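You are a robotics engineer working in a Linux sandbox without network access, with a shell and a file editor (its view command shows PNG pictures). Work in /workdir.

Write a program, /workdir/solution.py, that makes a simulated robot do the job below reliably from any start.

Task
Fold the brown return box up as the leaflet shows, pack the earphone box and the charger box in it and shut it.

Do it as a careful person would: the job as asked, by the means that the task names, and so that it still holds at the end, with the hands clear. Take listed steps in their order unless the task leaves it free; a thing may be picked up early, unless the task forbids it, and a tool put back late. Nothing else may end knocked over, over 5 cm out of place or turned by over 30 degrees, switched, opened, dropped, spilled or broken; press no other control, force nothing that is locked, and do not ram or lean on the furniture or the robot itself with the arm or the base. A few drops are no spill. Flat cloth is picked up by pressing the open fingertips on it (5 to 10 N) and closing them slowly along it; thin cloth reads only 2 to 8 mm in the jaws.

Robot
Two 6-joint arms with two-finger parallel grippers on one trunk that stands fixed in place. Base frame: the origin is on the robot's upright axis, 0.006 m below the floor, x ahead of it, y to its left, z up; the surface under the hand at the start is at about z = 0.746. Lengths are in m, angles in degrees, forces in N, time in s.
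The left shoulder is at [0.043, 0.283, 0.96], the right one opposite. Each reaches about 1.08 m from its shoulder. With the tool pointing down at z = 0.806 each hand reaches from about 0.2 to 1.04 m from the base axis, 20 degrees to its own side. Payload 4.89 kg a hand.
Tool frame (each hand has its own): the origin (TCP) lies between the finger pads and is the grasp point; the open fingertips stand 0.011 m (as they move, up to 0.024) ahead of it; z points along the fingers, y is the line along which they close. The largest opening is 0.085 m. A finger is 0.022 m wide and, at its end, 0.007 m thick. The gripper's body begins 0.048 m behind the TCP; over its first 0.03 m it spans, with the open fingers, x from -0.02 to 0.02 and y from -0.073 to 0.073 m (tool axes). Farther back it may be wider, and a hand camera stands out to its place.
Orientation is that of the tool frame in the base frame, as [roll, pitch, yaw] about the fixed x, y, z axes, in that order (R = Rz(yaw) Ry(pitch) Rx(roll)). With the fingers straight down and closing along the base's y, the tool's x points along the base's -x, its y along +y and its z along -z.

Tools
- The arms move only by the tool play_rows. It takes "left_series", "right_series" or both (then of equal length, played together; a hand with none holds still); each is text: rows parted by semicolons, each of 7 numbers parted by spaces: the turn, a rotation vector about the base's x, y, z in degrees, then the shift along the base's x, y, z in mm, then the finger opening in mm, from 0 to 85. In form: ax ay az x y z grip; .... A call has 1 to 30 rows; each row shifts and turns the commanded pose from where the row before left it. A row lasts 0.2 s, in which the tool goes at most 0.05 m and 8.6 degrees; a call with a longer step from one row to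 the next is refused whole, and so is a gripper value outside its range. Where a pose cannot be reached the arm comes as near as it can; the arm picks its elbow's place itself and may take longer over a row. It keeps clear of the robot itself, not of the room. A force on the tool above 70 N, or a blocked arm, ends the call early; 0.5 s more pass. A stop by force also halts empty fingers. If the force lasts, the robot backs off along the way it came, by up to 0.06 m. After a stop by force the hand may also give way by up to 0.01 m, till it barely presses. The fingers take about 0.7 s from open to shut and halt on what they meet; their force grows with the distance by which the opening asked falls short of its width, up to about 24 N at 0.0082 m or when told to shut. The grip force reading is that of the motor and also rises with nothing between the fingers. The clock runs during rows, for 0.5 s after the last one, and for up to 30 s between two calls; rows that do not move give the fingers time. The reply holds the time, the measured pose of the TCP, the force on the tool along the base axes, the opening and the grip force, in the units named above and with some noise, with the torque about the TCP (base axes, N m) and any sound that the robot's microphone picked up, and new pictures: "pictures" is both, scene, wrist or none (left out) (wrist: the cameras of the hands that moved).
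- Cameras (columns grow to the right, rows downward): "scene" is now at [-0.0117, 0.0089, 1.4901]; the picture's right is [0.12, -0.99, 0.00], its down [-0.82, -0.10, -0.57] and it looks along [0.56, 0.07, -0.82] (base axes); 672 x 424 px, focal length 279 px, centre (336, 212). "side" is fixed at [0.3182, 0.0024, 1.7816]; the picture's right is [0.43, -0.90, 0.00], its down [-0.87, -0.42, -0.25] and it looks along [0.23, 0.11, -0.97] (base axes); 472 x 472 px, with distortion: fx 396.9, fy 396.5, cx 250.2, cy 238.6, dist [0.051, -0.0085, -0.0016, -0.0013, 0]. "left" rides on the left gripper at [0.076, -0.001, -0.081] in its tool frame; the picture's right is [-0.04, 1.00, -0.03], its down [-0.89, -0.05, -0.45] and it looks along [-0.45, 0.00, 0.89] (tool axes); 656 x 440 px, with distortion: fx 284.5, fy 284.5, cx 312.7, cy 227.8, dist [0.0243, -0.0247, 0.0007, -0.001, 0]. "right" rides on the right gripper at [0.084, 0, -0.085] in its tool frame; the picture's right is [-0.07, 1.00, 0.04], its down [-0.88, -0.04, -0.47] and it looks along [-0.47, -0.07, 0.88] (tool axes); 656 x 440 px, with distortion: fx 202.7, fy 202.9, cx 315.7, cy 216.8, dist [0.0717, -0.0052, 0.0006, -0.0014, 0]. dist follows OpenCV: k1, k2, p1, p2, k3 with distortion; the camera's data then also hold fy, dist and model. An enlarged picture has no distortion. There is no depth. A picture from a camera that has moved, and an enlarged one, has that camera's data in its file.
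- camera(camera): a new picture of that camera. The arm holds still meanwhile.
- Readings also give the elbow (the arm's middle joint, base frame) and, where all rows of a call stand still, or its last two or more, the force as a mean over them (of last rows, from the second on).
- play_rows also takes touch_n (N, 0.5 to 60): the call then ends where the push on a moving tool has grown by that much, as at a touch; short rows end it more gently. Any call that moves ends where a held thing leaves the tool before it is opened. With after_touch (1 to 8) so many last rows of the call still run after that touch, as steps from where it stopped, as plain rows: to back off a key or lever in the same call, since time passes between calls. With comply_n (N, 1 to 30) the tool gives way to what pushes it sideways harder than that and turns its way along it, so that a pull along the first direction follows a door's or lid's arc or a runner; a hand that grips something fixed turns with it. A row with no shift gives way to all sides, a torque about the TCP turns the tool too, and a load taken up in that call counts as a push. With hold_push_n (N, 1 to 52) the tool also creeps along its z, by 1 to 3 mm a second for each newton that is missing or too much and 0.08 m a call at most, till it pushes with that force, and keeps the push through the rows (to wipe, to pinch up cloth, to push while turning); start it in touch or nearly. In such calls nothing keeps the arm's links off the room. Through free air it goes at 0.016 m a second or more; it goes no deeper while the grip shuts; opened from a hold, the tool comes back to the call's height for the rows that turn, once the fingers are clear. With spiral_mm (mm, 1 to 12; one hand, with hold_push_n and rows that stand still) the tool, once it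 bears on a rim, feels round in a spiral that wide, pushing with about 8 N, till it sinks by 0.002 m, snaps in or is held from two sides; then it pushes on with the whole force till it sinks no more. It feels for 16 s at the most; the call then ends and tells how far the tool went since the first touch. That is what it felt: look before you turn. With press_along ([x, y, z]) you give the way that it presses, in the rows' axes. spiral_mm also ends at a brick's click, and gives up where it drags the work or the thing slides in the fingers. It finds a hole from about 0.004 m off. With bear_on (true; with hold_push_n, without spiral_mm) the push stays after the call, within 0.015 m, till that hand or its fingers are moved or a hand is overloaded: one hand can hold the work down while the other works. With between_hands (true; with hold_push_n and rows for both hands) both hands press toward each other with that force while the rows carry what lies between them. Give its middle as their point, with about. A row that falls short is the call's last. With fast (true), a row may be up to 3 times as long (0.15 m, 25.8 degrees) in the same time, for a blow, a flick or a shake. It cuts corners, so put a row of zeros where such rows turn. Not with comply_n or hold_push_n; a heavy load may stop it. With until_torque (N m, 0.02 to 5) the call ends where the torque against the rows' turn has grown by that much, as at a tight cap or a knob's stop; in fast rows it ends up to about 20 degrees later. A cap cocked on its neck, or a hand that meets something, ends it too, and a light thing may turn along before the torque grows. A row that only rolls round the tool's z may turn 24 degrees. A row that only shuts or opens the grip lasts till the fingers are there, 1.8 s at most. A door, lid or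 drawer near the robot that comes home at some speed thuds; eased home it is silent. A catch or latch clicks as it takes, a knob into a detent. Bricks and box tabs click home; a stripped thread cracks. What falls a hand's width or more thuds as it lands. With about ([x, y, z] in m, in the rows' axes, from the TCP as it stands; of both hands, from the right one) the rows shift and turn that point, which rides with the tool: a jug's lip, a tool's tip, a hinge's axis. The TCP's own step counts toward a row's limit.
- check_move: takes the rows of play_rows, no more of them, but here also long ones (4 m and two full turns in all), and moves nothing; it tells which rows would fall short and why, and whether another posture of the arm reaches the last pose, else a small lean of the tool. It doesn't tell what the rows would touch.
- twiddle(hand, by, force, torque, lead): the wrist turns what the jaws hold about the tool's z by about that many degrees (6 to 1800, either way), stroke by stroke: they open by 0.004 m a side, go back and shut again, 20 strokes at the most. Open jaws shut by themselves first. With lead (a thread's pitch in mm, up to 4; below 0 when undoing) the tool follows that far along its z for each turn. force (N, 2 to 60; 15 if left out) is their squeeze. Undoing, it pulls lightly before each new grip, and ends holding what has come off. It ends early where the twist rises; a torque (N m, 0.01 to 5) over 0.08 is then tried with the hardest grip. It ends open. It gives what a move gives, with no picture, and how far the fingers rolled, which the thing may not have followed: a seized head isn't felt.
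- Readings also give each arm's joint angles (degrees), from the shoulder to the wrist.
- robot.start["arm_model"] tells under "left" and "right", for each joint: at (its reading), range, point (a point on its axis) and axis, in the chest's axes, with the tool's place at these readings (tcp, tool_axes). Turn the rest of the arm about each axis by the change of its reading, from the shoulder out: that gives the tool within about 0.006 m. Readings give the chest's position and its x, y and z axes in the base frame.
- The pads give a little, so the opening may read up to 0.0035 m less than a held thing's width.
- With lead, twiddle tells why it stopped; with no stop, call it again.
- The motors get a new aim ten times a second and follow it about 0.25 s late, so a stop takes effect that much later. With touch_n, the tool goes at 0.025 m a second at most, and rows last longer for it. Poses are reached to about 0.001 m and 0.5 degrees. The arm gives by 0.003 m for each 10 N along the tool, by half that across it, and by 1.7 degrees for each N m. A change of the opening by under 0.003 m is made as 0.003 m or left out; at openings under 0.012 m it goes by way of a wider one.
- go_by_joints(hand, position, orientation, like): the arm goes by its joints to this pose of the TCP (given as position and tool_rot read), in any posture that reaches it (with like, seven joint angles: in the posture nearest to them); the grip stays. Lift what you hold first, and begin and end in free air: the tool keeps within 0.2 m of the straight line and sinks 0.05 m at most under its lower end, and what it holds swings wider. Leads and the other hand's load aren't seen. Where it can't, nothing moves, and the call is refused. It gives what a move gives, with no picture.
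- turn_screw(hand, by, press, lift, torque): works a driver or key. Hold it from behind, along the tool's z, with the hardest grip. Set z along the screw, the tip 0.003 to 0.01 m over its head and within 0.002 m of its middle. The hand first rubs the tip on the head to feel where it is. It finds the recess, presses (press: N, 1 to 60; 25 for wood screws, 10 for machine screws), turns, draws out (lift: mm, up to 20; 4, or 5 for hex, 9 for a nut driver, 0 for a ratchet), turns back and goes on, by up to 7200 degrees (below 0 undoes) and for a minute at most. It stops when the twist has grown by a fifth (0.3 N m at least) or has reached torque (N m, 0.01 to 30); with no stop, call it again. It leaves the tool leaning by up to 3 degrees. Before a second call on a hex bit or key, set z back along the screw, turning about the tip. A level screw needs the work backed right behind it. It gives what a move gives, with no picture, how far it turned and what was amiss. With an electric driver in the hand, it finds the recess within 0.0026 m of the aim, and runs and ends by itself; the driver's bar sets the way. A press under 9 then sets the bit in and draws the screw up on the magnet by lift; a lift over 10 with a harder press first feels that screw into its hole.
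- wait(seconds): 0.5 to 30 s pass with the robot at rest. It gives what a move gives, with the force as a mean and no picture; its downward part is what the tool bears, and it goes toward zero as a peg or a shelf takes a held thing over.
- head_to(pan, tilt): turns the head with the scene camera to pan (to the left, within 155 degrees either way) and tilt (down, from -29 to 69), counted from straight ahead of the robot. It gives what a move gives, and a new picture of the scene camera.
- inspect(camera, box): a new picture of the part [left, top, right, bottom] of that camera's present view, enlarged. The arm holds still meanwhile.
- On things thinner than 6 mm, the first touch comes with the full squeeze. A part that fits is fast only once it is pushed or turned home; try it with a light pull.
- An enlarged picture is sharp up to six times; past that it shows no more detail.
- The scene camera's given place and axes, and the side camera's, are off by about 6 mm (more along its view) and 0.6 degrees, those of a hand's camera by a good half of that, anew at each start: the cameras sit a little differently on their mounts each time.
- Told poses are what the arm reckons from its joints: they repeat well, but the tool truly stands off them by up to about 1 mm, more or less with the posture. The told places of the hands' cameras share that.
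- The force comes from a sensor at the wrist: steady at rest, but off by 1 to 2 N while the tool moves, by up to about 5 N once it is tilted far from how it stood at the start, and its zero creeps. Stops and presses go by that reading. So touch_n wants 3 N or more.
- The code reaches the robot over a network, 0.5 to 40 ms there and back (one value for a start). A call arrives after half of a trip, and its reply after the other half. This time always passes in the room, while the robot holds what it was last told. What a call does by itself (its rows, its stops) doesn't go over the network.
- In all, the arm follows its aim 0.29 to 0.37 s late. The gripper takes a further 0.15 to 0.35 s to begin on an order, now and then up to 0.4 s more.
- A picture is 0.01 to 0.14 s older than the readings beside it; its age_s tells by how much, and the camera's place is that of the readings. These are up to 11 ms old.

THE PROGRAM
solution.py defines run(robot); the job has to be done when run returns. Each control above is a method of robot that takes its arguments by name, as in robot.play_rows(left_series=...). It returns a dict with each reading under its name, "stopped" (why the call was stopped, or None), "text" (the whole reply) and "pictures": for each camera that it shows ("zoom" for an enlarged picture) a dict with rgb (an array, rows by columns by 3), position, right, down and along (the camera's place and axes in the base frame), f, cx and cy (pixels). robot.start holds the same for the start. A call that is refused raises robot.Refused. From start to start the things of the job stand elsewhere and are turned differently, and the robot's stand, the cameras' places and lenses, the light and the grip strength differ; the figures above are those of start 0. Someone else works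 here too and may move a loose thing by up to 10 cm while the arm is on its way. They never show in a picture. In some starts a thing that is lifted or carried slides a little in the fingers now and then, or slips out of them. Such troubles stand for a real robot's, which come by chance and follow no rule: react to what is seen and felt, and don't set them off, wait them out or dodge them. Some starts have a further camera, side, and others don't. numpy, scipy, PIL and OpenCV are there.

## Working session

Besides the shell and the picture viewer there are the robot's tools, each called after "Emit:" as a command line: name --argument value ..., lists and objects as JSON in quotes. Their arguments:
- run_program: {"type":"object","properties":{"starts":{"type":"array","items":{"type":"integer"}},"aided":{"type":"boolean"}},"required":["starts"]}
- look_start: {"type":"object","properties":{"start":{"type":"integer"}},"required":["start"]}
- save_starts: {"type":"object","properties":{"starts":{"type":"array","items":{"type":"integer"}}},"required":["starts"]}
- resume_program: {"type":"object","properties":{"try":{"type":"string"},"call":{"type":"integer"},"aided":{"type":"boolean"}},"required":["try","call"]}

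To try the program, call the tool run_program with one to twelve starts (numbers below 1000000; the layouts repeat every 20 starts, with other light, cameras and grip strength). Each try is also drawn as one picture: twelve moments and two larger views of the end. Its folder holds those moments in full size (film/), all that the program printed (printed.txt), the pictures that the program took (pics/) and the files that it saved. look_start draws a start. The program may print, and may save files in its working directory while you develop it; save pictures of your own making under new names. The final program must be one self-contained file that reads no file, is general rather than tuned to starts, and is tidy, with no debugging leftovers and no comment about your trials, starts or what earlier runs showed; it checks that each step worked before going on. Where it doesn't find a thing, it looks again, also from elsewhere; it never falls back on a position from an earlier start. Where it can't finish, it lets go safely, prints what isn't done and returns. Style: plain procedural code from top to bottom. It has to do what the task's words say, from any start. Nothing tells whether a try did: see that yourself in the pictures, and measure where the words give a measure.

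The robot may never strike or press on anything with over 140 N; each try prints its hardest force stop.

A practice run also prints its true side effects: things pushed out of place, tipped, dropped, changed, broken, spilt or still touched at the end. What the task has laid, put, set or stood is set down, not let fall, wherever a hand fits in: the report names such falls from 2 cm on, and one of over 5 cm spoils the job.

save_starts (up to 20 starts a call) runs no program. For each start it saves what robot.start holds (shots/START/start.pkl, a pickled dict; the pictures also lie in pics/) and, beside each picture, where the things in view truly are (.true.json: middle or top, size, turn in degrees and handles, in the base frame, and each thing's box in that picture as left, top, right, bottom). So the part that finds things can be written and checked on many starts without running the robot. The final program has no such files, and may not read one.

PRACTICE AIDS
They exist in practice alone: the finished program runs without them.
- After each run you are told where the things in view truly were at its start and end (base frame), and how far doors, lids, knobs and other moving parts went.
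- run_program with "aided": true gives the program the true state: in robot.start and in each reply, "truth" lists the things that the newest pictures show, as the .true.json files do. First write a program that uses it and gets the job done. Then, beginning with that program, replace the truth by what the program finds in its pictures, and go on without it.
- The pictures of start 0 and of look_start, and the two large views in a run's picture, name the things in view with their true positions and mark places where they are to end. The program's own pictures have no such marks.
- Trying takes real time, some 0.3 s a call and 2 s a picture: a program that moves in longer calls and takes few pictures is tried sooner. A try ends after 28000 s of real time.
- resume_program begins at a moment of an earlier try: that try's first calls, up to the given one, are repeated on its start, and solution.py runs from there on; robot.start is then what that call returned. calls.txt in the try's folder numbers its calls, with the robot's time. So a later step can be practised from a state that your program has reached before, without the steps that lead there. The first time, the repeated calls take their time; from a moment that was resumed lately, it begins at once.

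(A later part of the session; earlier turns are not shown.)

```bash
cd /workdir && ls dev && wc -l dev/*.py && cat dev/mk.sh dev/res.py dev/t.py
```

```text
begin.py
chroma.py
dbg.py
dims.py
e1.py
e2.py
find.py
fold.py
g.py
head.py
lg.sh
lib0.py
lid.py
log.sh
mk.sh
motion.py
o1.py
o2.py
o3.py
o4.py
o5.py
off.py
old
ortho.py
ov.py
pack.py
res.py
see.py
sheet.py
sub.py
sum.sh
t.py
t_front.py
tops.py
   56 dev/begin.py
   20 dev/chroma.py
   42 dev/dbg.py
   18 dev/dims.py
   23 dev/e1.py
   16 dev/e2.py
  250 dev/find.py
  263 dev/fold.py
   19 dev/g.py
   36 dev/head.py
   71 dev/lib0.py
  199 dev/lid.py
  149 dev/motion.py
   15 dev/o1.py
   22 dev/o2.py
   18 dev/o3.py
   19 dev/o4.py
   14 dev/o5.py
   17 dev/off.py
   21 dev/ortho.py
   20 dev/ov.py
   87 dev/pack.py
   18 dev/res.py
  167 dev/see.py
   10 dev/sheet.py
    5 dev/sub.py
   11 dev/t.py
   15 dev/t_front.py
   14 dev/tops.py
 1635 total
cd /workdir/dev; cat head.py motion.py see.py find.py $(ls fold.py lid.py pack.py 2>/dev/null) begin.py dbg.py t.py > ../solution.py; python3 -m py_compile ../solution.py && date
# usage: res.py RUN_startS step [last]   -> t.py that resumes after that step
import sys,pickle,re,numpy as np,os
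if len(sys.argv)<2: open('/workdir/dev/t.py','w').write(''); os.system('sh /workdir/dev/mk.sh'); sys.exit()
out='\n\nSTATES = []\n'
last=int(os.environ.get('LAST',99))
for spec in sys.argv[1:]:
    run,step=spec.split(':'); d='/workdir/runs/'+run
    S=pickle.load(open(f'{d}/step{step}.pkl','rb')); S.pop('TR')
    def plain(x): return {k:plain(v) for k,v in x.items()} if isinstance(x,dict) else np.round(np.asarray(x,float),3).tolist()
    t=re.findall(r'SAVED step%s t=([\d.]+)'%step,open(d+'/log.txt').read())[-1]
    calls=[l.split() for l in open(d+'/calls.txt')]; n=[c[0] for c in calls if float(c[1])<=float(t)+.05][-1]
    print(run,'call',n); out+=f'STATES.append(({t}, {int(step)+1}, {plain(S)}))\n'
out+=f'''def begin(robot):
    t = robot.wait(seconds=0.5)['t']
    _, first, S = min(STATES, key=lambda s: abs(s[0] + .6 - t))
    DEBUG.update(first=first, last={last}); restore(robot, S)
'''
open('/workdir/dev/t.py','w').write(out); os.system('sh /workdir/dev/mk.sh')


STATES = []
STATES.append((756.8, 9, {'box': {'x': 464.105, 'y': -28.507, 'z': 745.096, 'yaw': 0.429, 'W': 186.22, 'D': 156.249, 'H': 56.031, 'base': 0.0, 'back wall': 4.752, 'ear over H': 6.953, 'inner wall over H': -2.518, 'wing over H': -8.819, 'flap over H': -8.126, 'left side': 89.187, 'left front ear': 84.511, 'left back ear': 87.94, 'right side': 88.866, 'right front ear': 84.215, 'right back ear': 83.365, 'front wall': 88.204, 'wall top': 90.0, 'inner wall': 90.0, 'left wing': 94.646, 'right wing': 94.219, 'flap': 65.073}, 'items': {'earphone box': {'x': 465.449, 'y': 14.651, 'z': 747.696, 'yaw': 90.722, 'width': 57.424, 'length': 66.036, 'height': 18.0}, 'charger box': {'x': 467.273, 'y': -59.311, 'z': 747.696, 'yaw': 90.516, 'width': 48.724, 'length': 82.247, 'height': 18.0}}, 'white': {'scene':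 [153.0, 154.0, 148.0], 'left': [130.0, 130.0, 129.0], 'right': [173.0, 172.0, 167.0]}, 'mount': {'scene': [-3.086, 0.093, -6.967, 0.115, -0.498, 0.003], 'left': [-0.873, -0.575, 3.316, 0.179, -0.056, 0.049], 'right': [-0.448, 2.64, 4.526, -0.115, -0.084, -0.28]}, 'grips': {'left': 72.868, 'right': 55.714}}))
def begin(robot):
    t = robot.wait(seconds=0.5)['t']
    _, first, S = min(STATES, key=lambda s: abs(s[0] + .6 - t))
    DEBUG.update(first=first, last=99); restore(robot, S)
    DEBUG['first'] = 8; box.setdefault('lid', 0)
    for it in items.values(): it.update(inside=True, placed=True)
    review_lid(robot)
```

```bash
cd /workdir && cat dev/head.py dev/motion.py
```

```text
"""Folds the return box up, packs the earphone box and the charger box in it and shuts it.

Lengths are in mm and angles in degrees. Most places are given in the box's frame: its origin lies on
the table under the middle of the base panel, u points to the lid, v to the left and z up.
W, D and H are the box's width, depth and height from crease to crease.
"""
import re
from contextlib import suppress

import cv2
import numpy as np
from scipy.ndimage import distance_transform_edt, gaussian_filter1d, map_coordinates
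from scipy.optimize import least_squares
from scipy.spatial.transform import Rotation

HANDS = ("left", "right")
SIDE = {"left": 1, "right": -1}
OTHER = {"left": "right", "right": "left"}
OUTWARD = {"left": -90, "right": 90}  # the yaw that turns a hand's camera away from the other hand
UP = np.array([0.0, 0.0, 1.0])
DOWN = [0, 0, -1]
FINGERS_DOWN = np.diag([-1.0, 1.0, -1.0])
FINGERTIP = np.array([(a * x, b * y, z) for x, y, z in ((11, 6, 0), (7, 13, -7)) for a in (-1, 1) for b in (-1, 1)])
MOUNT_SPREAD = np.array([6, 6, 10, 0.6, 0.6, 0.6])
CARD = 2.6

now = {}    # the newest readings
aim = {}    # each hand's commanded pose: place of the TCP, rotation, opening
white = {}  # each camera's colour of the bare table
mount = {}  # each camera's error of place and axes
box = {}    # the return box: place, yaw, size and the angle of each crease
items = {}  # the two small boxes: place, yaw and size


class Trouble(Exception):
    """A step has not worked."""


# ---------------------------------------------------------------- moving the hands

def turn(axis, degrees):
    return Rotation.from_rotvec(np.multiply(axis, degrees, dtype=float), degrees=True).as_matrix()


def cos(degrees):
    return np.cos(np.radians(degrees))


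def sin(degrees):
    return np.sin(np.radians(degrees))


def to_base(points, state=box):
    return np.asarray(points, float) @ turn(UP, -state["yaw"]) + (state["x"], state["y"], state["z"])


def to_box(points, state=box):
    return (points - to_base((0, 0, 0), state)) @ turn(UP, state["yaw"])


def note(reply):
    heard = " ".join(re.findall(r"heard:.*", reply.get("text", "")))
    now.update(reply, clicks=now["clicks"] + heard.count("click"))
    now.update(reply.get("pictures") or {})
    return reply


def measured(hand):
    rotation = Rotation.from_euler("xyz", now[hand + "_tool_rot"], degrees=True).as_matrix()
    return np.array(now[hand + "_position"]) * 1000, rotation


def sync(*hands):
    for hand in hands:
        aim[hand] = measured(hand) + (aim[hand][2],)


def tip_ahead(grip):
    """How far the fingertips stand ahead of the TCP at an opening."""
    return 24 - 57.5 * (0.995 - np.sqrt(1 - ((grip / 2 - 5.7) / 57.5) ** 2))


def tip(hand):
    place, rotation = measured(hand)
    return to_box(place + rotation[:, 2] * tip_ahead(aim[hand][2]))


def force(hand):
    return np.array(now[hand + "_force"]) @ turn(UP, box["yaw"])


def pose(point, yaw=0, lean=(0, 0), grip=0):
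    """The hand with its fingertips at a point, its wrist leaning by so many degrees toward u and v."""
    rotation = turn(UP, box["yaw"]) @ turn((-lean[1], lean[0], 0), 1) @ turn(UP, yaw) @ FINGERS_DOWN
    return to_base(point) - rotation[:, 2] * tip_ahead(grip), rotation, grip


def touching(point, normal, yaw, lean, gap=0):
    """The shut hand with its nearest corner a gap away from a plane."""
    corners = FINGERTIP @ pose(point, yaw, lean)[1].T @ turn(UP, box["yaw"])
    return pose(np.add(point, np.multiply(normal, gap - min(corners @ normal))), yaw, lean)


def shifted(start, shift):
    return start[0] + turn(UP, box["yaw"]) @ shift, start[1], start[2]


def at_height(start, height):
    return shifted(start, UP * (height - to_box(start[0] + start[1][:, 2] * tip_ahead(start[2]))[2]))


def between(a, b, share):
    swing = Rotation.from_matrix(b[1] @ a[1].T).as_rotvec(degrees=True)
    return a[0] + (b[0] - a[0]) * share, turn(swing, share) @ a[1], a[2] + (b[2] - a[2]) * share


def over(hand, goal, height=90):
    """A path up, across and down to a goal."""
    sync(hand)
    return [at_height(aim[hand], max(height, tip(hand)[2])), at_height(goal, height), goal]


def rows_to(last, goal, step, swing):
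    """Even steps from one pose of each hand to the next."""
    count = 1 + int(max(max(np.linalg.norm(goal[hand][0] - last[hand][0]) / step,
                            np.degrees(Rotation.from_matrix(goal[hand][1] @ last[hand][1].T).magnitude()) / swing)
                        for hand in goal))
    return [{hand: between(last[hand], goal[hand], (k + 1) / count) for hand in goal} for k in range(count)]


def row_text(last, goal):
    swing = Rotation.from_matrix(goal[1] @ last[1].T).as_rotvec(degrees=True)
    return " ".join("%.3f" % x for x in (*swing, *(goal[0] - last[0]), np.clip(goal[2], 0, 85)))


def play(robot, paths, step=35, swing=7, loaded=False, carrying=False, **options):
    """Lead hands through lists of poses. Returns whether a touch, or the loss of what is carried, ended the move.

    A loaded hand goes on from its commanded pose, so that it keeps its press; a free one from where it is."""
    if not loaded:
        sync(*paths)
    goals = [{hand: path[min(i, len(path) - 1)] for hand, path in paths.items()} for i in range(max(map(len, paths.values())))]
    rows = [row for last, goal in zip([aim] + goals, goals) for row in rows_to(last, goal, step, swing)]
    while rows:
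        catch_up = rows_to(aim, rows[0], 48, 8.55)[:-1]
        batch = (catch_up + rows)[:30]
        series = {hand + "_series": "; ".join(row_text(a[hand], b[hand]) for a, b in zip([aim] + batch, batch)) for hand in paths}
        reply = note(robot.play_rows(**series, **options))
        aim.update(batch[-1])
        short = re.search(r"out of reach.*?row (\d+)", reply["text"])
        lost = re.search(r"row (\d+).*left the tool", reply["stopped"] or "")
        if short or reply["stopped"]:
            sync(*paths)
        if reply["stopped"] and (carrying if lost else "touch_n" in options):
            return True
        if reply["stopped"] and not lost:
            raise Trouble("a hand has run into something")
        done = int((short or lost).group(1)) if short or lost else len(batch)
        if short and any(np.linalg.norm(batch[done - 1][hand][0] - aim[hand][0]) > 20 for hand in paths):
            raise Trouble("a place is out of reach")
        rows = rows[max(1, done - len(catch_up)):]
    return False


def dwell(robot, hand, seconds):
    play(robot, {hand: [aim[hand]] * int(seconds * 5)}, loaded=True)


def touch_down(robot, hand, goal, start=26):
    """Lower a hand from above a goal until it touches something; returns whether it did."""
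    play(robot, {hand: over(hand, shifted(goal, UP * start), 110)})
    return play(robot, {hand: [goal]}, step=2, touch_n=3.5)


def stand_back(robot, hands=HANDS):
    """Let go, and take hands high up and out of the scene camera's view of the work."""
    for hand in hands:
        if aim[hand][2] < now[hand + "_grip_width"] * 1000 - 1.5:
            sync(hand)
            play(robot, {hand: [aim[hand][:2] + (now[hand + "_grip_width"] * 1000 + 25,)] * 5})
    for hand in hands:
        rest = np.array([400, 400 * SIDE[hand], box["z"] + 280]), FINGERS_DOWN, aim[hand][2]
        if np.linalg.norm(measured(hand)[0] - rest[0]) > 20:
            height = np.interp(measured(hand)[0][0], (740, 860), (220, 90))  # a stretched arm cannot rise far
            play(robot, {hand: [over(hand, rest, height)[0], rest]}, step=45)
```

```bash
cd /workdir && cat dev/see.py dev/find.py
```

```text
# ---------------------------------------------------------------- fitting shapes to pictures

def span(name, state=box):
    """How far a free panel reaches from its crease."""
    return state["H"] + state[name + " over H"]


def carton(state):
    """The corners of every panel of the return box, for a pose, size and set of crease angles."""
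    W, D, H, L = state["W"], state["D"], state["H"], state["D"] - 10
    ear, inner, wing, flap = (span(name, state) for name in ("ear", "inner wall", "wing", "flap"))
    frames = {None: (to_base(UP * CARD / 2, state), turn(UP, state["yaw"]))}
    solids = []

    def panel(name, parent, crease, heading, outline):
        origin, axes = frames[parent]
        origin, axes = origin + axes[:, :2] @ crease, axes @ turn(UP, heading) @ turn((0, -1, 0), state.get(name, 0))
        frames[name] = origin, axes
        solids.append(origin + np.array([(*corner, z) for z in (-CARD / 2, CARD / 2) for corner in outline]) @ axes.T)

    def strip(length, half, taper=0):
        return [(0, half), (length, half - taper), (length, taper - half), (0, -half)]

    panel("base", None, (D / 2, 0), 180, strip(D, W / 2))
    panel("front wall", "base", (D, 0), 0, strip(H, W / 2 + 1.3))
    panel("wall top", "front wall", (H, 0), 0, strip(6.5, W / 2 - 2.6))
    panel("inner wall", "wall top", (6.5, 0), 0, strip(inner, W / 2 - 2.6, 3))
    panel("back wall", None, (D / 2, 0), 0, strip(H, W / 2 + 1.3))
    panel("lid", "back wall", (H, 0), 0, strip(L, W / 2 - 4.4))
    panel("flap", "lid", (L, 0), 0, strip(flap, W / 2 - 9.8, 11.8))
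    for hand, s in SIDE.items():
        panel(hand + " tab", "inner wall", (inner, -s * 0.27 * W), 0, strip(2.6, 17, 1.5))
        panel(hand + " side", "base", (D / 2, -s * W / 2), -s * 90, strip(H, D / 2 - 3.3))
        for end, e in (("front", s), ("back", -s)):
            outline = [(0, 3), (ear, 3), (ear, H - 12.7), (ear - 21, H - 2.2), (0, H - 2.2)]
            panel(f"{hand} {end} ear", hand + " side", (0, e * (D / 2 - 3.3)), e * 90, np.multiply(outline, (1, -e)))
        outline = [(0, 6), (0.14 * wing, 7), (0.4 * wing, 0.1 * L), (0.7 * wing, 0.22 * L), (wing, 0.405 * L),
                   (wing, L - 25.4), (0, L - 7.3)]
        panel(hand + " wing", "lid", (0, s * (W / 2 - 4.4)), s * 90, np.multiply(outline, (1, -s)))
    return solids


def label(state, left=-0.5, low=-0.5, right=0.5, high=0.5):
    """A rectangle on the top face of a small box, given in shares of its width and length."""
    corners = np.array([(left, low, 1), (right, low, 1), (right, high, 1), (left, high, 1)])
    return [to_base(corners * (state["width"], state["length"], state["height"]), state)]


def block(state):
    top = label(state)[0]
    return [np.vstack([top, top - UP * state["height"]])]


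def brownness(colour):
    return colour @ (10, -7, -3) / (colour.sum(-1) + 0.3)


def greenness(colour):
    return colour @ (-1, 0.5, 0.5)


def brightness(colour):
    return colour.mean(-1)


def project(view, points, error=None):
    """Pixels of base-frame points; error is how far the camera truly sits off its told place and axes."""
    error = mount[view["camera"]] if error is None else error
    axes = np.array([view["right"], view["down"], view["along"]])
    local = ((points - 1000 * np.array(view["position"])) @ axes.T - error[:3]) @ turn(error[3:], 1)
    x, y = np.moveaxis(local[..., :2] / np.maximum(local[..., 2:], 10), -1, 0)
    k1, k2, p1, p2, k3 = view.get("dist", np.zeros(5))
    r = np.minimum(x * x + y * y, 3)
    gain = 1 + k1 * r + k2 * r ** 2 + k3 * r ** 3 + 2 * (p1 * y + p2 * x)
    x, y = gain * x + p2 * r, gain * y + p1 * r
    return np.stack([view["f"] * x + view["cx"], view.get("fy", view["f"]) * y + view["cy"]], -1)


def colours(view, pixels, blur=0.8):
    """White-balanced colours at the given pixels."""
    picture = cv2.GaussianBlur(np.float32(view["rgb"] / white[view["camera"]]), (0, 0), blur)
    return cv2.remap(picture, np.float32(pixels), None, cv2.INTER_LINEAR)


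def paint(canvas, polygons, value=1):
    for corners in polygons:
        cv2.fillConvexPoly(canvas, cv2.convexHull(np.int32(corners * 16)), value, shift=4)
    return canvas


def search(view, state, drawing, tone, radius, yaws, cell):
    """The pose within a radius at which a drawing of the thing matches the picture best, and the score."""
    eye = 1000 * np.array(view["position"])
    level = state["z"] + state.get("height", CARD)
    shadow = lambda p: (eye + (p - eye) * (level - eye[2]) / (p[:, 2:] - eye[2]))[:, :2] - (state["x"], state["y"])
    half = int((np.linalg.norm(shadow(np.vstack(drawing(state)[0][0])), axis=1).max() + 8) / cell)
    steps = cell * np.arange(-half - radius // cell, half + radius // cell + 1)
    ground = np.stack(np.meshgrid(state["x"] + steps, state["y"] + steps, level), -1)[:, :, 0]
    seen = np.float32(np.clip(tone(colours(view, project(view, ground))), 0, 1.8))
    window = (2 * half + 1,) * 2
    contrast = np.sqrt(cv2.blur(seen ** 2, window) - cv2.blur(seen, window) ** 2 + 0.001)[half:-half, half:-half]
    best = 0, state
    for yaw in state["yaw"] + np.array(yaws):
        template = np.zeros(window, np.float32)
        for solids, value in drawing(dict(state, yaw=yaw)):
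            paint(template, [shadow(solid) / cell + half for solid in solids], value)
        template = cv2.blur(template, (3, 3))
        match = cv2.matchTemplate(seen, template / template.std() / template.size, cv2.TM_CCOEFF) / contrast
        _, score, _, (i, j) = cv2.minMaxLoc(match)
        if score > best[0]:
            best = score, dict(state, x=state["x"] + steps[i + half], y=state["y"] + steps[j + half], yaw=yaw)
    return best


def edges(view, solids, tone, reach):
    """Points on the model's outline, each with the nearby pixel at which the tone drops most steeply outward."""
    corners = np.vstack(solids)
    pixels = project(view, corners)
    unit, blend, normals, first = np.eye(len(corners)), [], [], 0
    for solid in solids:
        ring = first + cv2.convexHull(np.float32(pixels[first:first + len(solid)]), returnPoints=False)[:, 0]
        for i, j in zip(ring, np.roll(ring, -1)):
            length = np.linalg.norm(pixels[j] - pixels[i])
            for share in np.arange(2.5, min(length, 900) - 1.5, 4) / max(length, 1):
                blend.append(unit[i] * (1 - share) + unit[j] * share)
                normals.append((pixels[j] - pixels[i])[::-1] * (1, -1) / length)
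        first += len(solid)
    blend, normals = np.array(blend), np.array(normals)
    spots = project(view, blend @ corners)
    along = lambda offsets: np.float32(spots[:, None] + normals[:, None] * np.reshape(offsets, (1, -1, 1)))
    covered = paint(np.zeros(view["rgb"].shape[:2], np.uint8), [project(view, solid) for solid in solids])
    outer = ~cv2.remap(covered, along((2, 5)), None, cv2.INTER_NEAREST, borderValue=1).any(1)
    offsets = np.arange(-reach - 1.5, reach + 1.6, 0.25)
    profile = tone(colours(view, along(offsets)))
    offsets, drop = offsets[6:-6], profile[:, :-12] - profile[:, 12:]
    found = offsets[np.argmax(drop * (1 - 0.3 * (offsets / reach) ** 2), 1)]
    keep = outer & (drop.max(1) > (0.25 if tone is brownness else 0.05)) & (abs(found) < reach)
    return blend[keep], normals[keep], (spots + normals * found[:, None])[keep], np.sum(keep & (abs(found) < 2)) / max(outer.sum(), 1)


def refine(views, state, model, tone, spreads, reaches=(10, 5, 4), calibrate=False):
    """Fit the named values of a state, and if asked the cameras' mounts, to the outline seen in the pictures.

    Returns the share of the outline that lies on a seen edge in the worst picture, and the fitted state."""
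    cameras = sorted({view["camera"] for view in views}) if calibrate else []
    scale = np.concatenate([list(spreads.values())] + [MOUNT_SPREAD * (1 if c == "scene" else 0.6) for c in cameras])

    def unpack(x):
        values = x * scale
        return {**state, **{key: state[key] + v for key, v in zip(spreads, values)}}, dict(zip(cameras, values[len(spreads):].reshape(-1, 6)))

    def misfit(x):
        fitted, errors = unpack(x)
        corners = np.vstack(model(fitted))
        off = np.concatenate([np.sum((project(view, blend @ corners, errors.get(view["camera"])) - seen) * normals, 1)
                              for view, (blend, normals, seen, _) in zip(views, matches)]) * 4 / reach
        return np.append(np.sign(off) * np.sqrt(np.log1p(off ** 2)), x)

    x = np.zeros(len(scale))
    mount.update(unpack(x)[1])
    for reach in reaches:
        matches = [edges(view, model(unpack(x)[0]), tone, reach) for view in views]
        x = least_squares(misfit, x, max_nfev=15).x
        mount.update(unpack(x)[1])
    return min(match[3] for match in matches), unpack(x)[0]


# ---------------------------------------------------------------- finding things

def look(robot, camera):
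    return dict(note(robot.camera(camera=camera))["pictures"][camera], camera=camera)


def close_up(robot, points, margin):
    """An enlarged scene picture that shows the points with a margin round them."""
    around = np.vstack([points + (a * margin, b * margin, 0) for a in (-1, 1) for b in (-1, 1)])
    size = np.array(now["scene"]["rgb"].shape[1::-1])
    pixels = project(dict(now["scene"], camera="scene"), around)
    first = np.clip(pixels.min(0), 0, size - 40)
    last = np.clip(pixels.max(0), first + 40, size)
    reply = note(robot.inspect(camera="scene", box=[int(x) for x in (*first, *last)]))
    return dict(reply["pictures"]["zoom"], camera="scene")


def from_above(robot, hand, place, yaw):
    """A picture by a hand's camera, with the open hand high over a place."""
    stand_back(robot, [OTHER[hand]])
    goal = lambda angle: (np.append(place[:2], box["z"] + 275), turn(UP, angle) @ FINGERS_DOWN, 85)
    halfway = (yaw + Rotation.from_matrix(measured(hand)[1] @ FINGERS_DOWN).as_rotvec(degrees=True)[2]) / 2
    play(robot, {hand: over(hand, goal(halfway), 220) + [goal(yaw)] * 3}, step=45, swing=8.5)
    return look(robot, hand)


def viewpoints(robot, state, corners):
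    """Pictures in which to seek a thing, ever farther afield, each with the middle and radius of the search."""
    yield close_up(robot, corners, 35), state, 25
    yield close_up(robot, corners, 120), state, 120
    stand_back(robot)
    middle = dict(state, x=560, y=0)
    yield close_up(robot, to_base([(0, 0, 0)], middle), 450), middle, 520
    for hand in HANDS:
        near = dict(state, x=np.clip(state["x"], 380, 700), y=np.clip(state["y"] * SIDE[hand], -100, 500) * SIDE[hand])
        for spot in (near, dict(middle, y=300 * SIDE[hand])):
            yield from_above(robot, hand, to_base((0, 0, 0), spot), OUTWARD[hand]), spot, 300


def fit_carton(view, state, radius):
    """The return box's pose and crease angles as a picture shows them, and how well they fit."""
    yaws = range(-9, 10, 3) if radius < 100 else range(-48, 49, 3)
    score, state = search(view, state, lambda s: [(carton(s), 1)], brownness, radius, yaws, 3)
    if score < 0.55:
        return 0, state
    bent = {name: 4 for name in state if name.endswith(("base", "side", "ear", "wall", "lid", "wing", "flap")) and state[name]}
    support, state = refine([view], state, carton, brownness, dict(bent, x=10, y=10, yaw=3))
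    print('%.2f/%.2f' % (score, support), end=' ')  #DBG
    return score * support, state


def locate(robot, shapes=({},)):
    """Find where the return box stands, and which of some sets of crease angles it has. Returns the picture."""
    corners = np.vstack([solid for shape in shapes for solid in carton({**box, **shape})])
    for view, state, radius in viewpoints(robot, dict(box), corners):
        print('  loc', radius, end=' ')  #DBG
        fit, state = max((fit_carton(view, {**state, **shape}, radius) for shape in shapes), key=lambda pair: pair[0])
        if fit > 0.6:
            print('mv', to_box(to_base((0, 0, 0), state))[:2], '%.1f' % (state['yaw'] - box['yaw']), end=' ')  #DBG
            box.update(state)
            now["hands then"] = {hand: measured(hand)[0] for hand in HANDS}
            check_box(view)  #DBG
            return view
    raise Trouble("the return box is not to be seen")


def review(robot, shapes=({},)):
    """Take both hands away, so that the tray stands flat, and look at the box."""
    stand_back(robot)
    box.update({"base": 0, "back wall": box["base"] + box["back wall"]})
    return locate(robot, shapes)


def read_shape(view, shapes):
    """Note the one of the sets of crease angles that explains the card in a picture best."""
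    colour = colours(view, np.dstack(np.meshgrid(*map(np.arange, view["rgb"].shape[1::-1]))))
    card = np.where(brownness(colour) > 0.5, 1.0, -1.0 * (brightness(colour) > 0.3))

    def score(shape):
        covered = paint(np.zeros(card.shape), [project(view, solid) for solid in carton({**box, **shape})])
        return np.sum(card * covered) - covered.sum() / 15000 * sum(abs(shape[name] - box.get(name, 0)) for name in shape)

    box.update(max(shapes, key=score))
    print('  shape', {k: box[k] for k in shapes[0]}, np.int32(np.array([score(s) for s in shapes]) - score({k: box[k] for k in shapes[0]}))[:12])  #DBG


def read_crease(view, name, angles=range(0, 101, 10)):
    read_shape(view, [{name: angle} for angle in (box.get(name, 0), *angles)])
    return box[name]


def earphone_drawing(state):
    buds = [label(state, x - w, low, x + w, high)[0] for x in (-0.18, 0.18)
            for w, low, high in ((0.08, 0.01, 0.15), (0.03, -0.22, 0))]
    return [(block(state), -0.25), (label(state), 0.25), (label(state, -0.4, 0.31, 0.4, 0.38), -0.15), (buds, -0.55)]


def charger_drawing(state):
    return [(block(state), 0.5), (label(state), 1), (label(state, -0.2, -0.22, 0.2, 0.1), 0)]


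def find_item(robot, name):
    """Find a small box by the print on its top, and measure it in a close picture."""
    drawing, tone = (earphone_drawing, brightness) if name == "earphone box" else (charger_drawing, greenness)
    for view, state, radius in viewpoints(robot, items[name], block(items[name])[0]):
        score, state = search(view, state, drawing, tone, radius, range(-180, 180, 10), 2)
        if radius > 100 and view["camera"] == "scene":
            view = close_up(robot, block(state)[0], 35)
        score, state = search(view, state, drawing, tone, 10, range(-180, 180, 4), 1.5)
        print('  find', name, radius, round(score, 2), end=' ')  #DBG
        if score > 0.55:
            support, state = refine([view], state, label, tone, dict(x=5, y=5, yaw=5, width=5, length=6), (10, 6, 4))
            print('support %.2f' % support, end=' ')  #DBG
            if support > 0.6:
                items[name] = state
                check_item(name)  #DBG
                return state
    raise Trouble(f"the {name} is not to be seen")


def crease_line(views, axis, near):
    """Where, along u or v, the dark line of a crease of the flat blank lies."""
    offsets = near + np.arange(-14, 14, 0.1)
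    across, along = np.meshgrid(offsets, np.arange(-20, 21))
    points = to_base(np.dstack([*((along, across) if axis else (across, along)), np.full(along.shape, CARD)]))
    light = np.mean([brightness(colours(view, project(view, points))) for view in views], (0, 1))
    return offsets[80:-80][np.argmin((gaussian_filter1d(light, 25) - gaussian_filter1d(light, 60))[80:-80])]


def survey(robot):
    """Find and measure the flat blank, and use it to learn how the cameras truly sit."""
    spreads = {"x": 30, "y": 30, "yaw": 10, "W": 20, "D": 20, "H": 8, "ear over H": 5}
    reaches = (30, 20, 10, 5, 4)

    def measure():
        stand_back(robot)
        for pan in (0, 30, -30):
            note(robot.head_to(pan=pan, tilt=56))
            score, state = search(dict(now["scene"], camera="scene"), box, lambda s: [(carton(s), 1)],
                                  brownness, 400, range(-180, 180, 5), 4)
            view = close_up(robot, np.vstack(carton(state)), 40)
            support, state = refine([view], state, carton, brownness, spreads, reaches)
            if score > 0.7 and support > 0.7:
                box.update(state, yaw=(state["yaw"] + 180) % 360 - 180)
                return view
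        raise Trouble("the flat return box is not to be seen")

    measure()
    if not touch_down(robot, "left", pose((40, 0, -20)), 60):
        raise Trouble("the table is not to be felt")
    box["z"] += tip("left")[2] - CARD
    measure()
    before = np.vstack(carton(box))
    views = [from_above(robot, hand, to_base((u, 0, 0)), box["yaw"] + side * OUTWARD[hand])
             for hand in HANDS for u, side in ((60, -1), (150, 1), (-30, 1))]
    views.append(measure())
    if np.abs(np.vstack(carton(box)) - before).max() > 3:
        raise Trouble("the blank has moved while it was measured")
    support, state = refine(views, box, carton, brownness, spreads, reaches, calibrate=True)
    if support < 0.6:
        raise Trouble("the pictures of the blank disagree")
    box.update(state)
    W, D, H = box["W"], box["D"], box["H"]
    front, back, lid = (crease_line(views, 0, u) for u in (-D / 2, D / 2, D / 2 + H))
    right, left = (crease_line(views, 1, v) for v in (-W / 2, W / 2))
    x, y, z = to_base(((front + back) / 2, (right + left) / 2, 0))
    box.update(x=x, y=y, W=left - right, D=back - front, H=(H + lid - back) / 2)
    box.update(refine(views, box, carton, brownness, {name: 3 for name in box if name.endswith("over H")})[1])
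    for item in items.values():
        item["z"] = z
    print('survey %.2f' % support, r1(box), *mount.values()); check_box(views[-1])  #DBG


# ---------------------------------------------------------------- making room

def room_map(view, cell=4):
    """A function that tells how far base-frame points lie from the table's edge or anything on the table."""
    disc = lambda size: cv2.getStructuringElement(cv2.MORPH_ELLIPSE, (size // cell | 1,) * 2)
    corner = np.array([100, -600])
    pixels = project(view, np.dstack([*np.mgrid[100:1100:cell, -600:600:cell], np.full((1000 // cell, 1200 // cell), box["z"])]))
    colour = colours(view, pixels, 1.2)
    light = brightness(colour)
    bare = (light > 0.5) & (cv2.erode(light, disc(12)) > 0.91 * cv2.dilate(light, disc(12))) & (brownness(colour) < 0.5)
    mat = (colour[..., 1] > 1.1 * np.maximum(colour[..., 0], colour[..., 2])) & (light > 0.25)
    own = paint(np.zeros(view["rgb"].shape[:2], np.uint8), [project(view, solid) for solid in carton(box)])
    own = cv2.remap(own, np.float32(pixels), None, cv2.INTER_NEAREST)
    own |= cv2.dilate(own, disc(60)) & (brownness(colour) > 0.5)
    paint(own, [(solid[:, :2] - corner)[:, ::-1] / cell for solid in carton(box)])  # the shade under raised panels
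    own = (cv2.dilate(own, disc(28)) > 0) & (light > 0.4) | (cv2.dilate(own, disc(12)) > 0)
    free = cv2.morphologyEx(bare | own | cv2.dilate(np.uint8(mat), disc(28)), cv2.MORPH_CLOSE, disc(12)) > 0
    room = cell * (distance_transform_edt(free) - distance_transform_edt(~free))
    DEBUG['free'] = free, colour  #DBG
    return lambda points: map_coordinates(room, np.moveaxis(points[..., :2] - corner, -1, 0) / cell, order=1)


def gap_to_items(points):
    return np.min([(abs(to_box(points, item)[..., :2]) - (item["width"] / 2, item["length"] / 2)).max(-1)
                   for item in items.values() if not item["inside"]], axis=0, initial=100)


def best_place(view):
    """The pose nearby at which the box faces the robot, within easy reach and with room for the fingers."""
    W, D, H = box["W"], box["D"], box["H"]
    room = room_map(view)
    rim = np.vstack([to_box(np.vstack([solid, (solid + np.roll(solid, 1, 0)) / 2])) for solid in carton(box)])
    rim = np.unique(np.round(rim / 12) * (12, 12, 0), axis=0)
    fingers = [(u, s * (W / 2 + H + beyond), 0) for s in (-1, 1) for u, beyond in ((0, 20), (1.1 * D + H - 6, 10))]
    fingers += [(rim[:, 0].max() + 20, v, 0) for v in (-40, 40)] + [(rim[:, 0].min() - 20, 20, 0)]
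    points = np.vstack([rim, fingers])
    wanted = np.append(np.full(len(rim), 18), np.full(len(fingers), 32))
    on_table = points[:, 0] > -D / 2 - H

    def cost(state):
        places = to_base(points, state)
        gaps = np.minimum(np.where(on_table, room(places), np.inf), gap_to_items(places))
        front = to_base((-D / 2, 0, 0), state)
        too_far = max(0, state["x"] + 1.5 * D + 2 * H - 815) / (4 if box.get("front wall", 0) > 75 else 20)
        awkward = max(0, 385 - front[0]) / 5, too_far, front[1] / 30, state["yaw"] / 3
        return np.sum(np.maximum(wanted - gaps, 0) ** 2) + np.sum(np.square(awkward)) + 25 * (room(places)[-1] < 5)

    places = [dict(box, x=x, y=y, yaw=yaw) for x in range(400, 561, 10) for y in range(-150, 151, 10) for yaw in range(-16, 17, 4)]
    best = min(places, key=lambda s: cost(s) + ((s["x"] - box["x"]) ** 2 + (s["y"] - box["y"]) ** 2) / 1500)
    print('room: cost %.0f at' % cost(box), *[round(box[k]) for k in ('x', 'y', 'yaw')], '-> %.0f at' % cost(best), *[best[k] for k in ('x', 'y', 'yaw')])  #DBG
    return best if cost(best) < cost(box) - 15 else None


def at_side(hand, grip, lean=0):
    """The hand with its own side wall between the jaws."""
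    return pose((-5, SIDE[hand] * (box["W"] / 2 + 0.5 + 25 * sin(lean)), 25), 0, (0, SIDE[hand] * lean), grip)


def make_room(robot):
    """Take the box by a standing side and slide it to where it can be folded freely."""
    review(robot)
    for _ in range(2):
        for name in items:
            if not items[name]["inside"]:
                find_item(robot, name)
        hand = max(HANDS, key=lambda h: box.get(h + " side", 0))
        goal = box.get(hand + " side", 0) > 70 and best_place(close_up(robot, np.array([(580, 0, box["z"])]), 370))
        if not goal:
            return
        play(robot, {hand: over(hand, at_side(hand, 40), 100) + [at_side(hand, 0)] * 6})
        box.update(goal)
        play(robot, {hand: [at_side(hand, 0)]}, step=8, swing=2, loaded=True, carrying=True)
        show('slid', [hand])  #DBG
        play(robot, {hand: [aim[hand][:2] + (36,)] * 5})
        review(robot)
```

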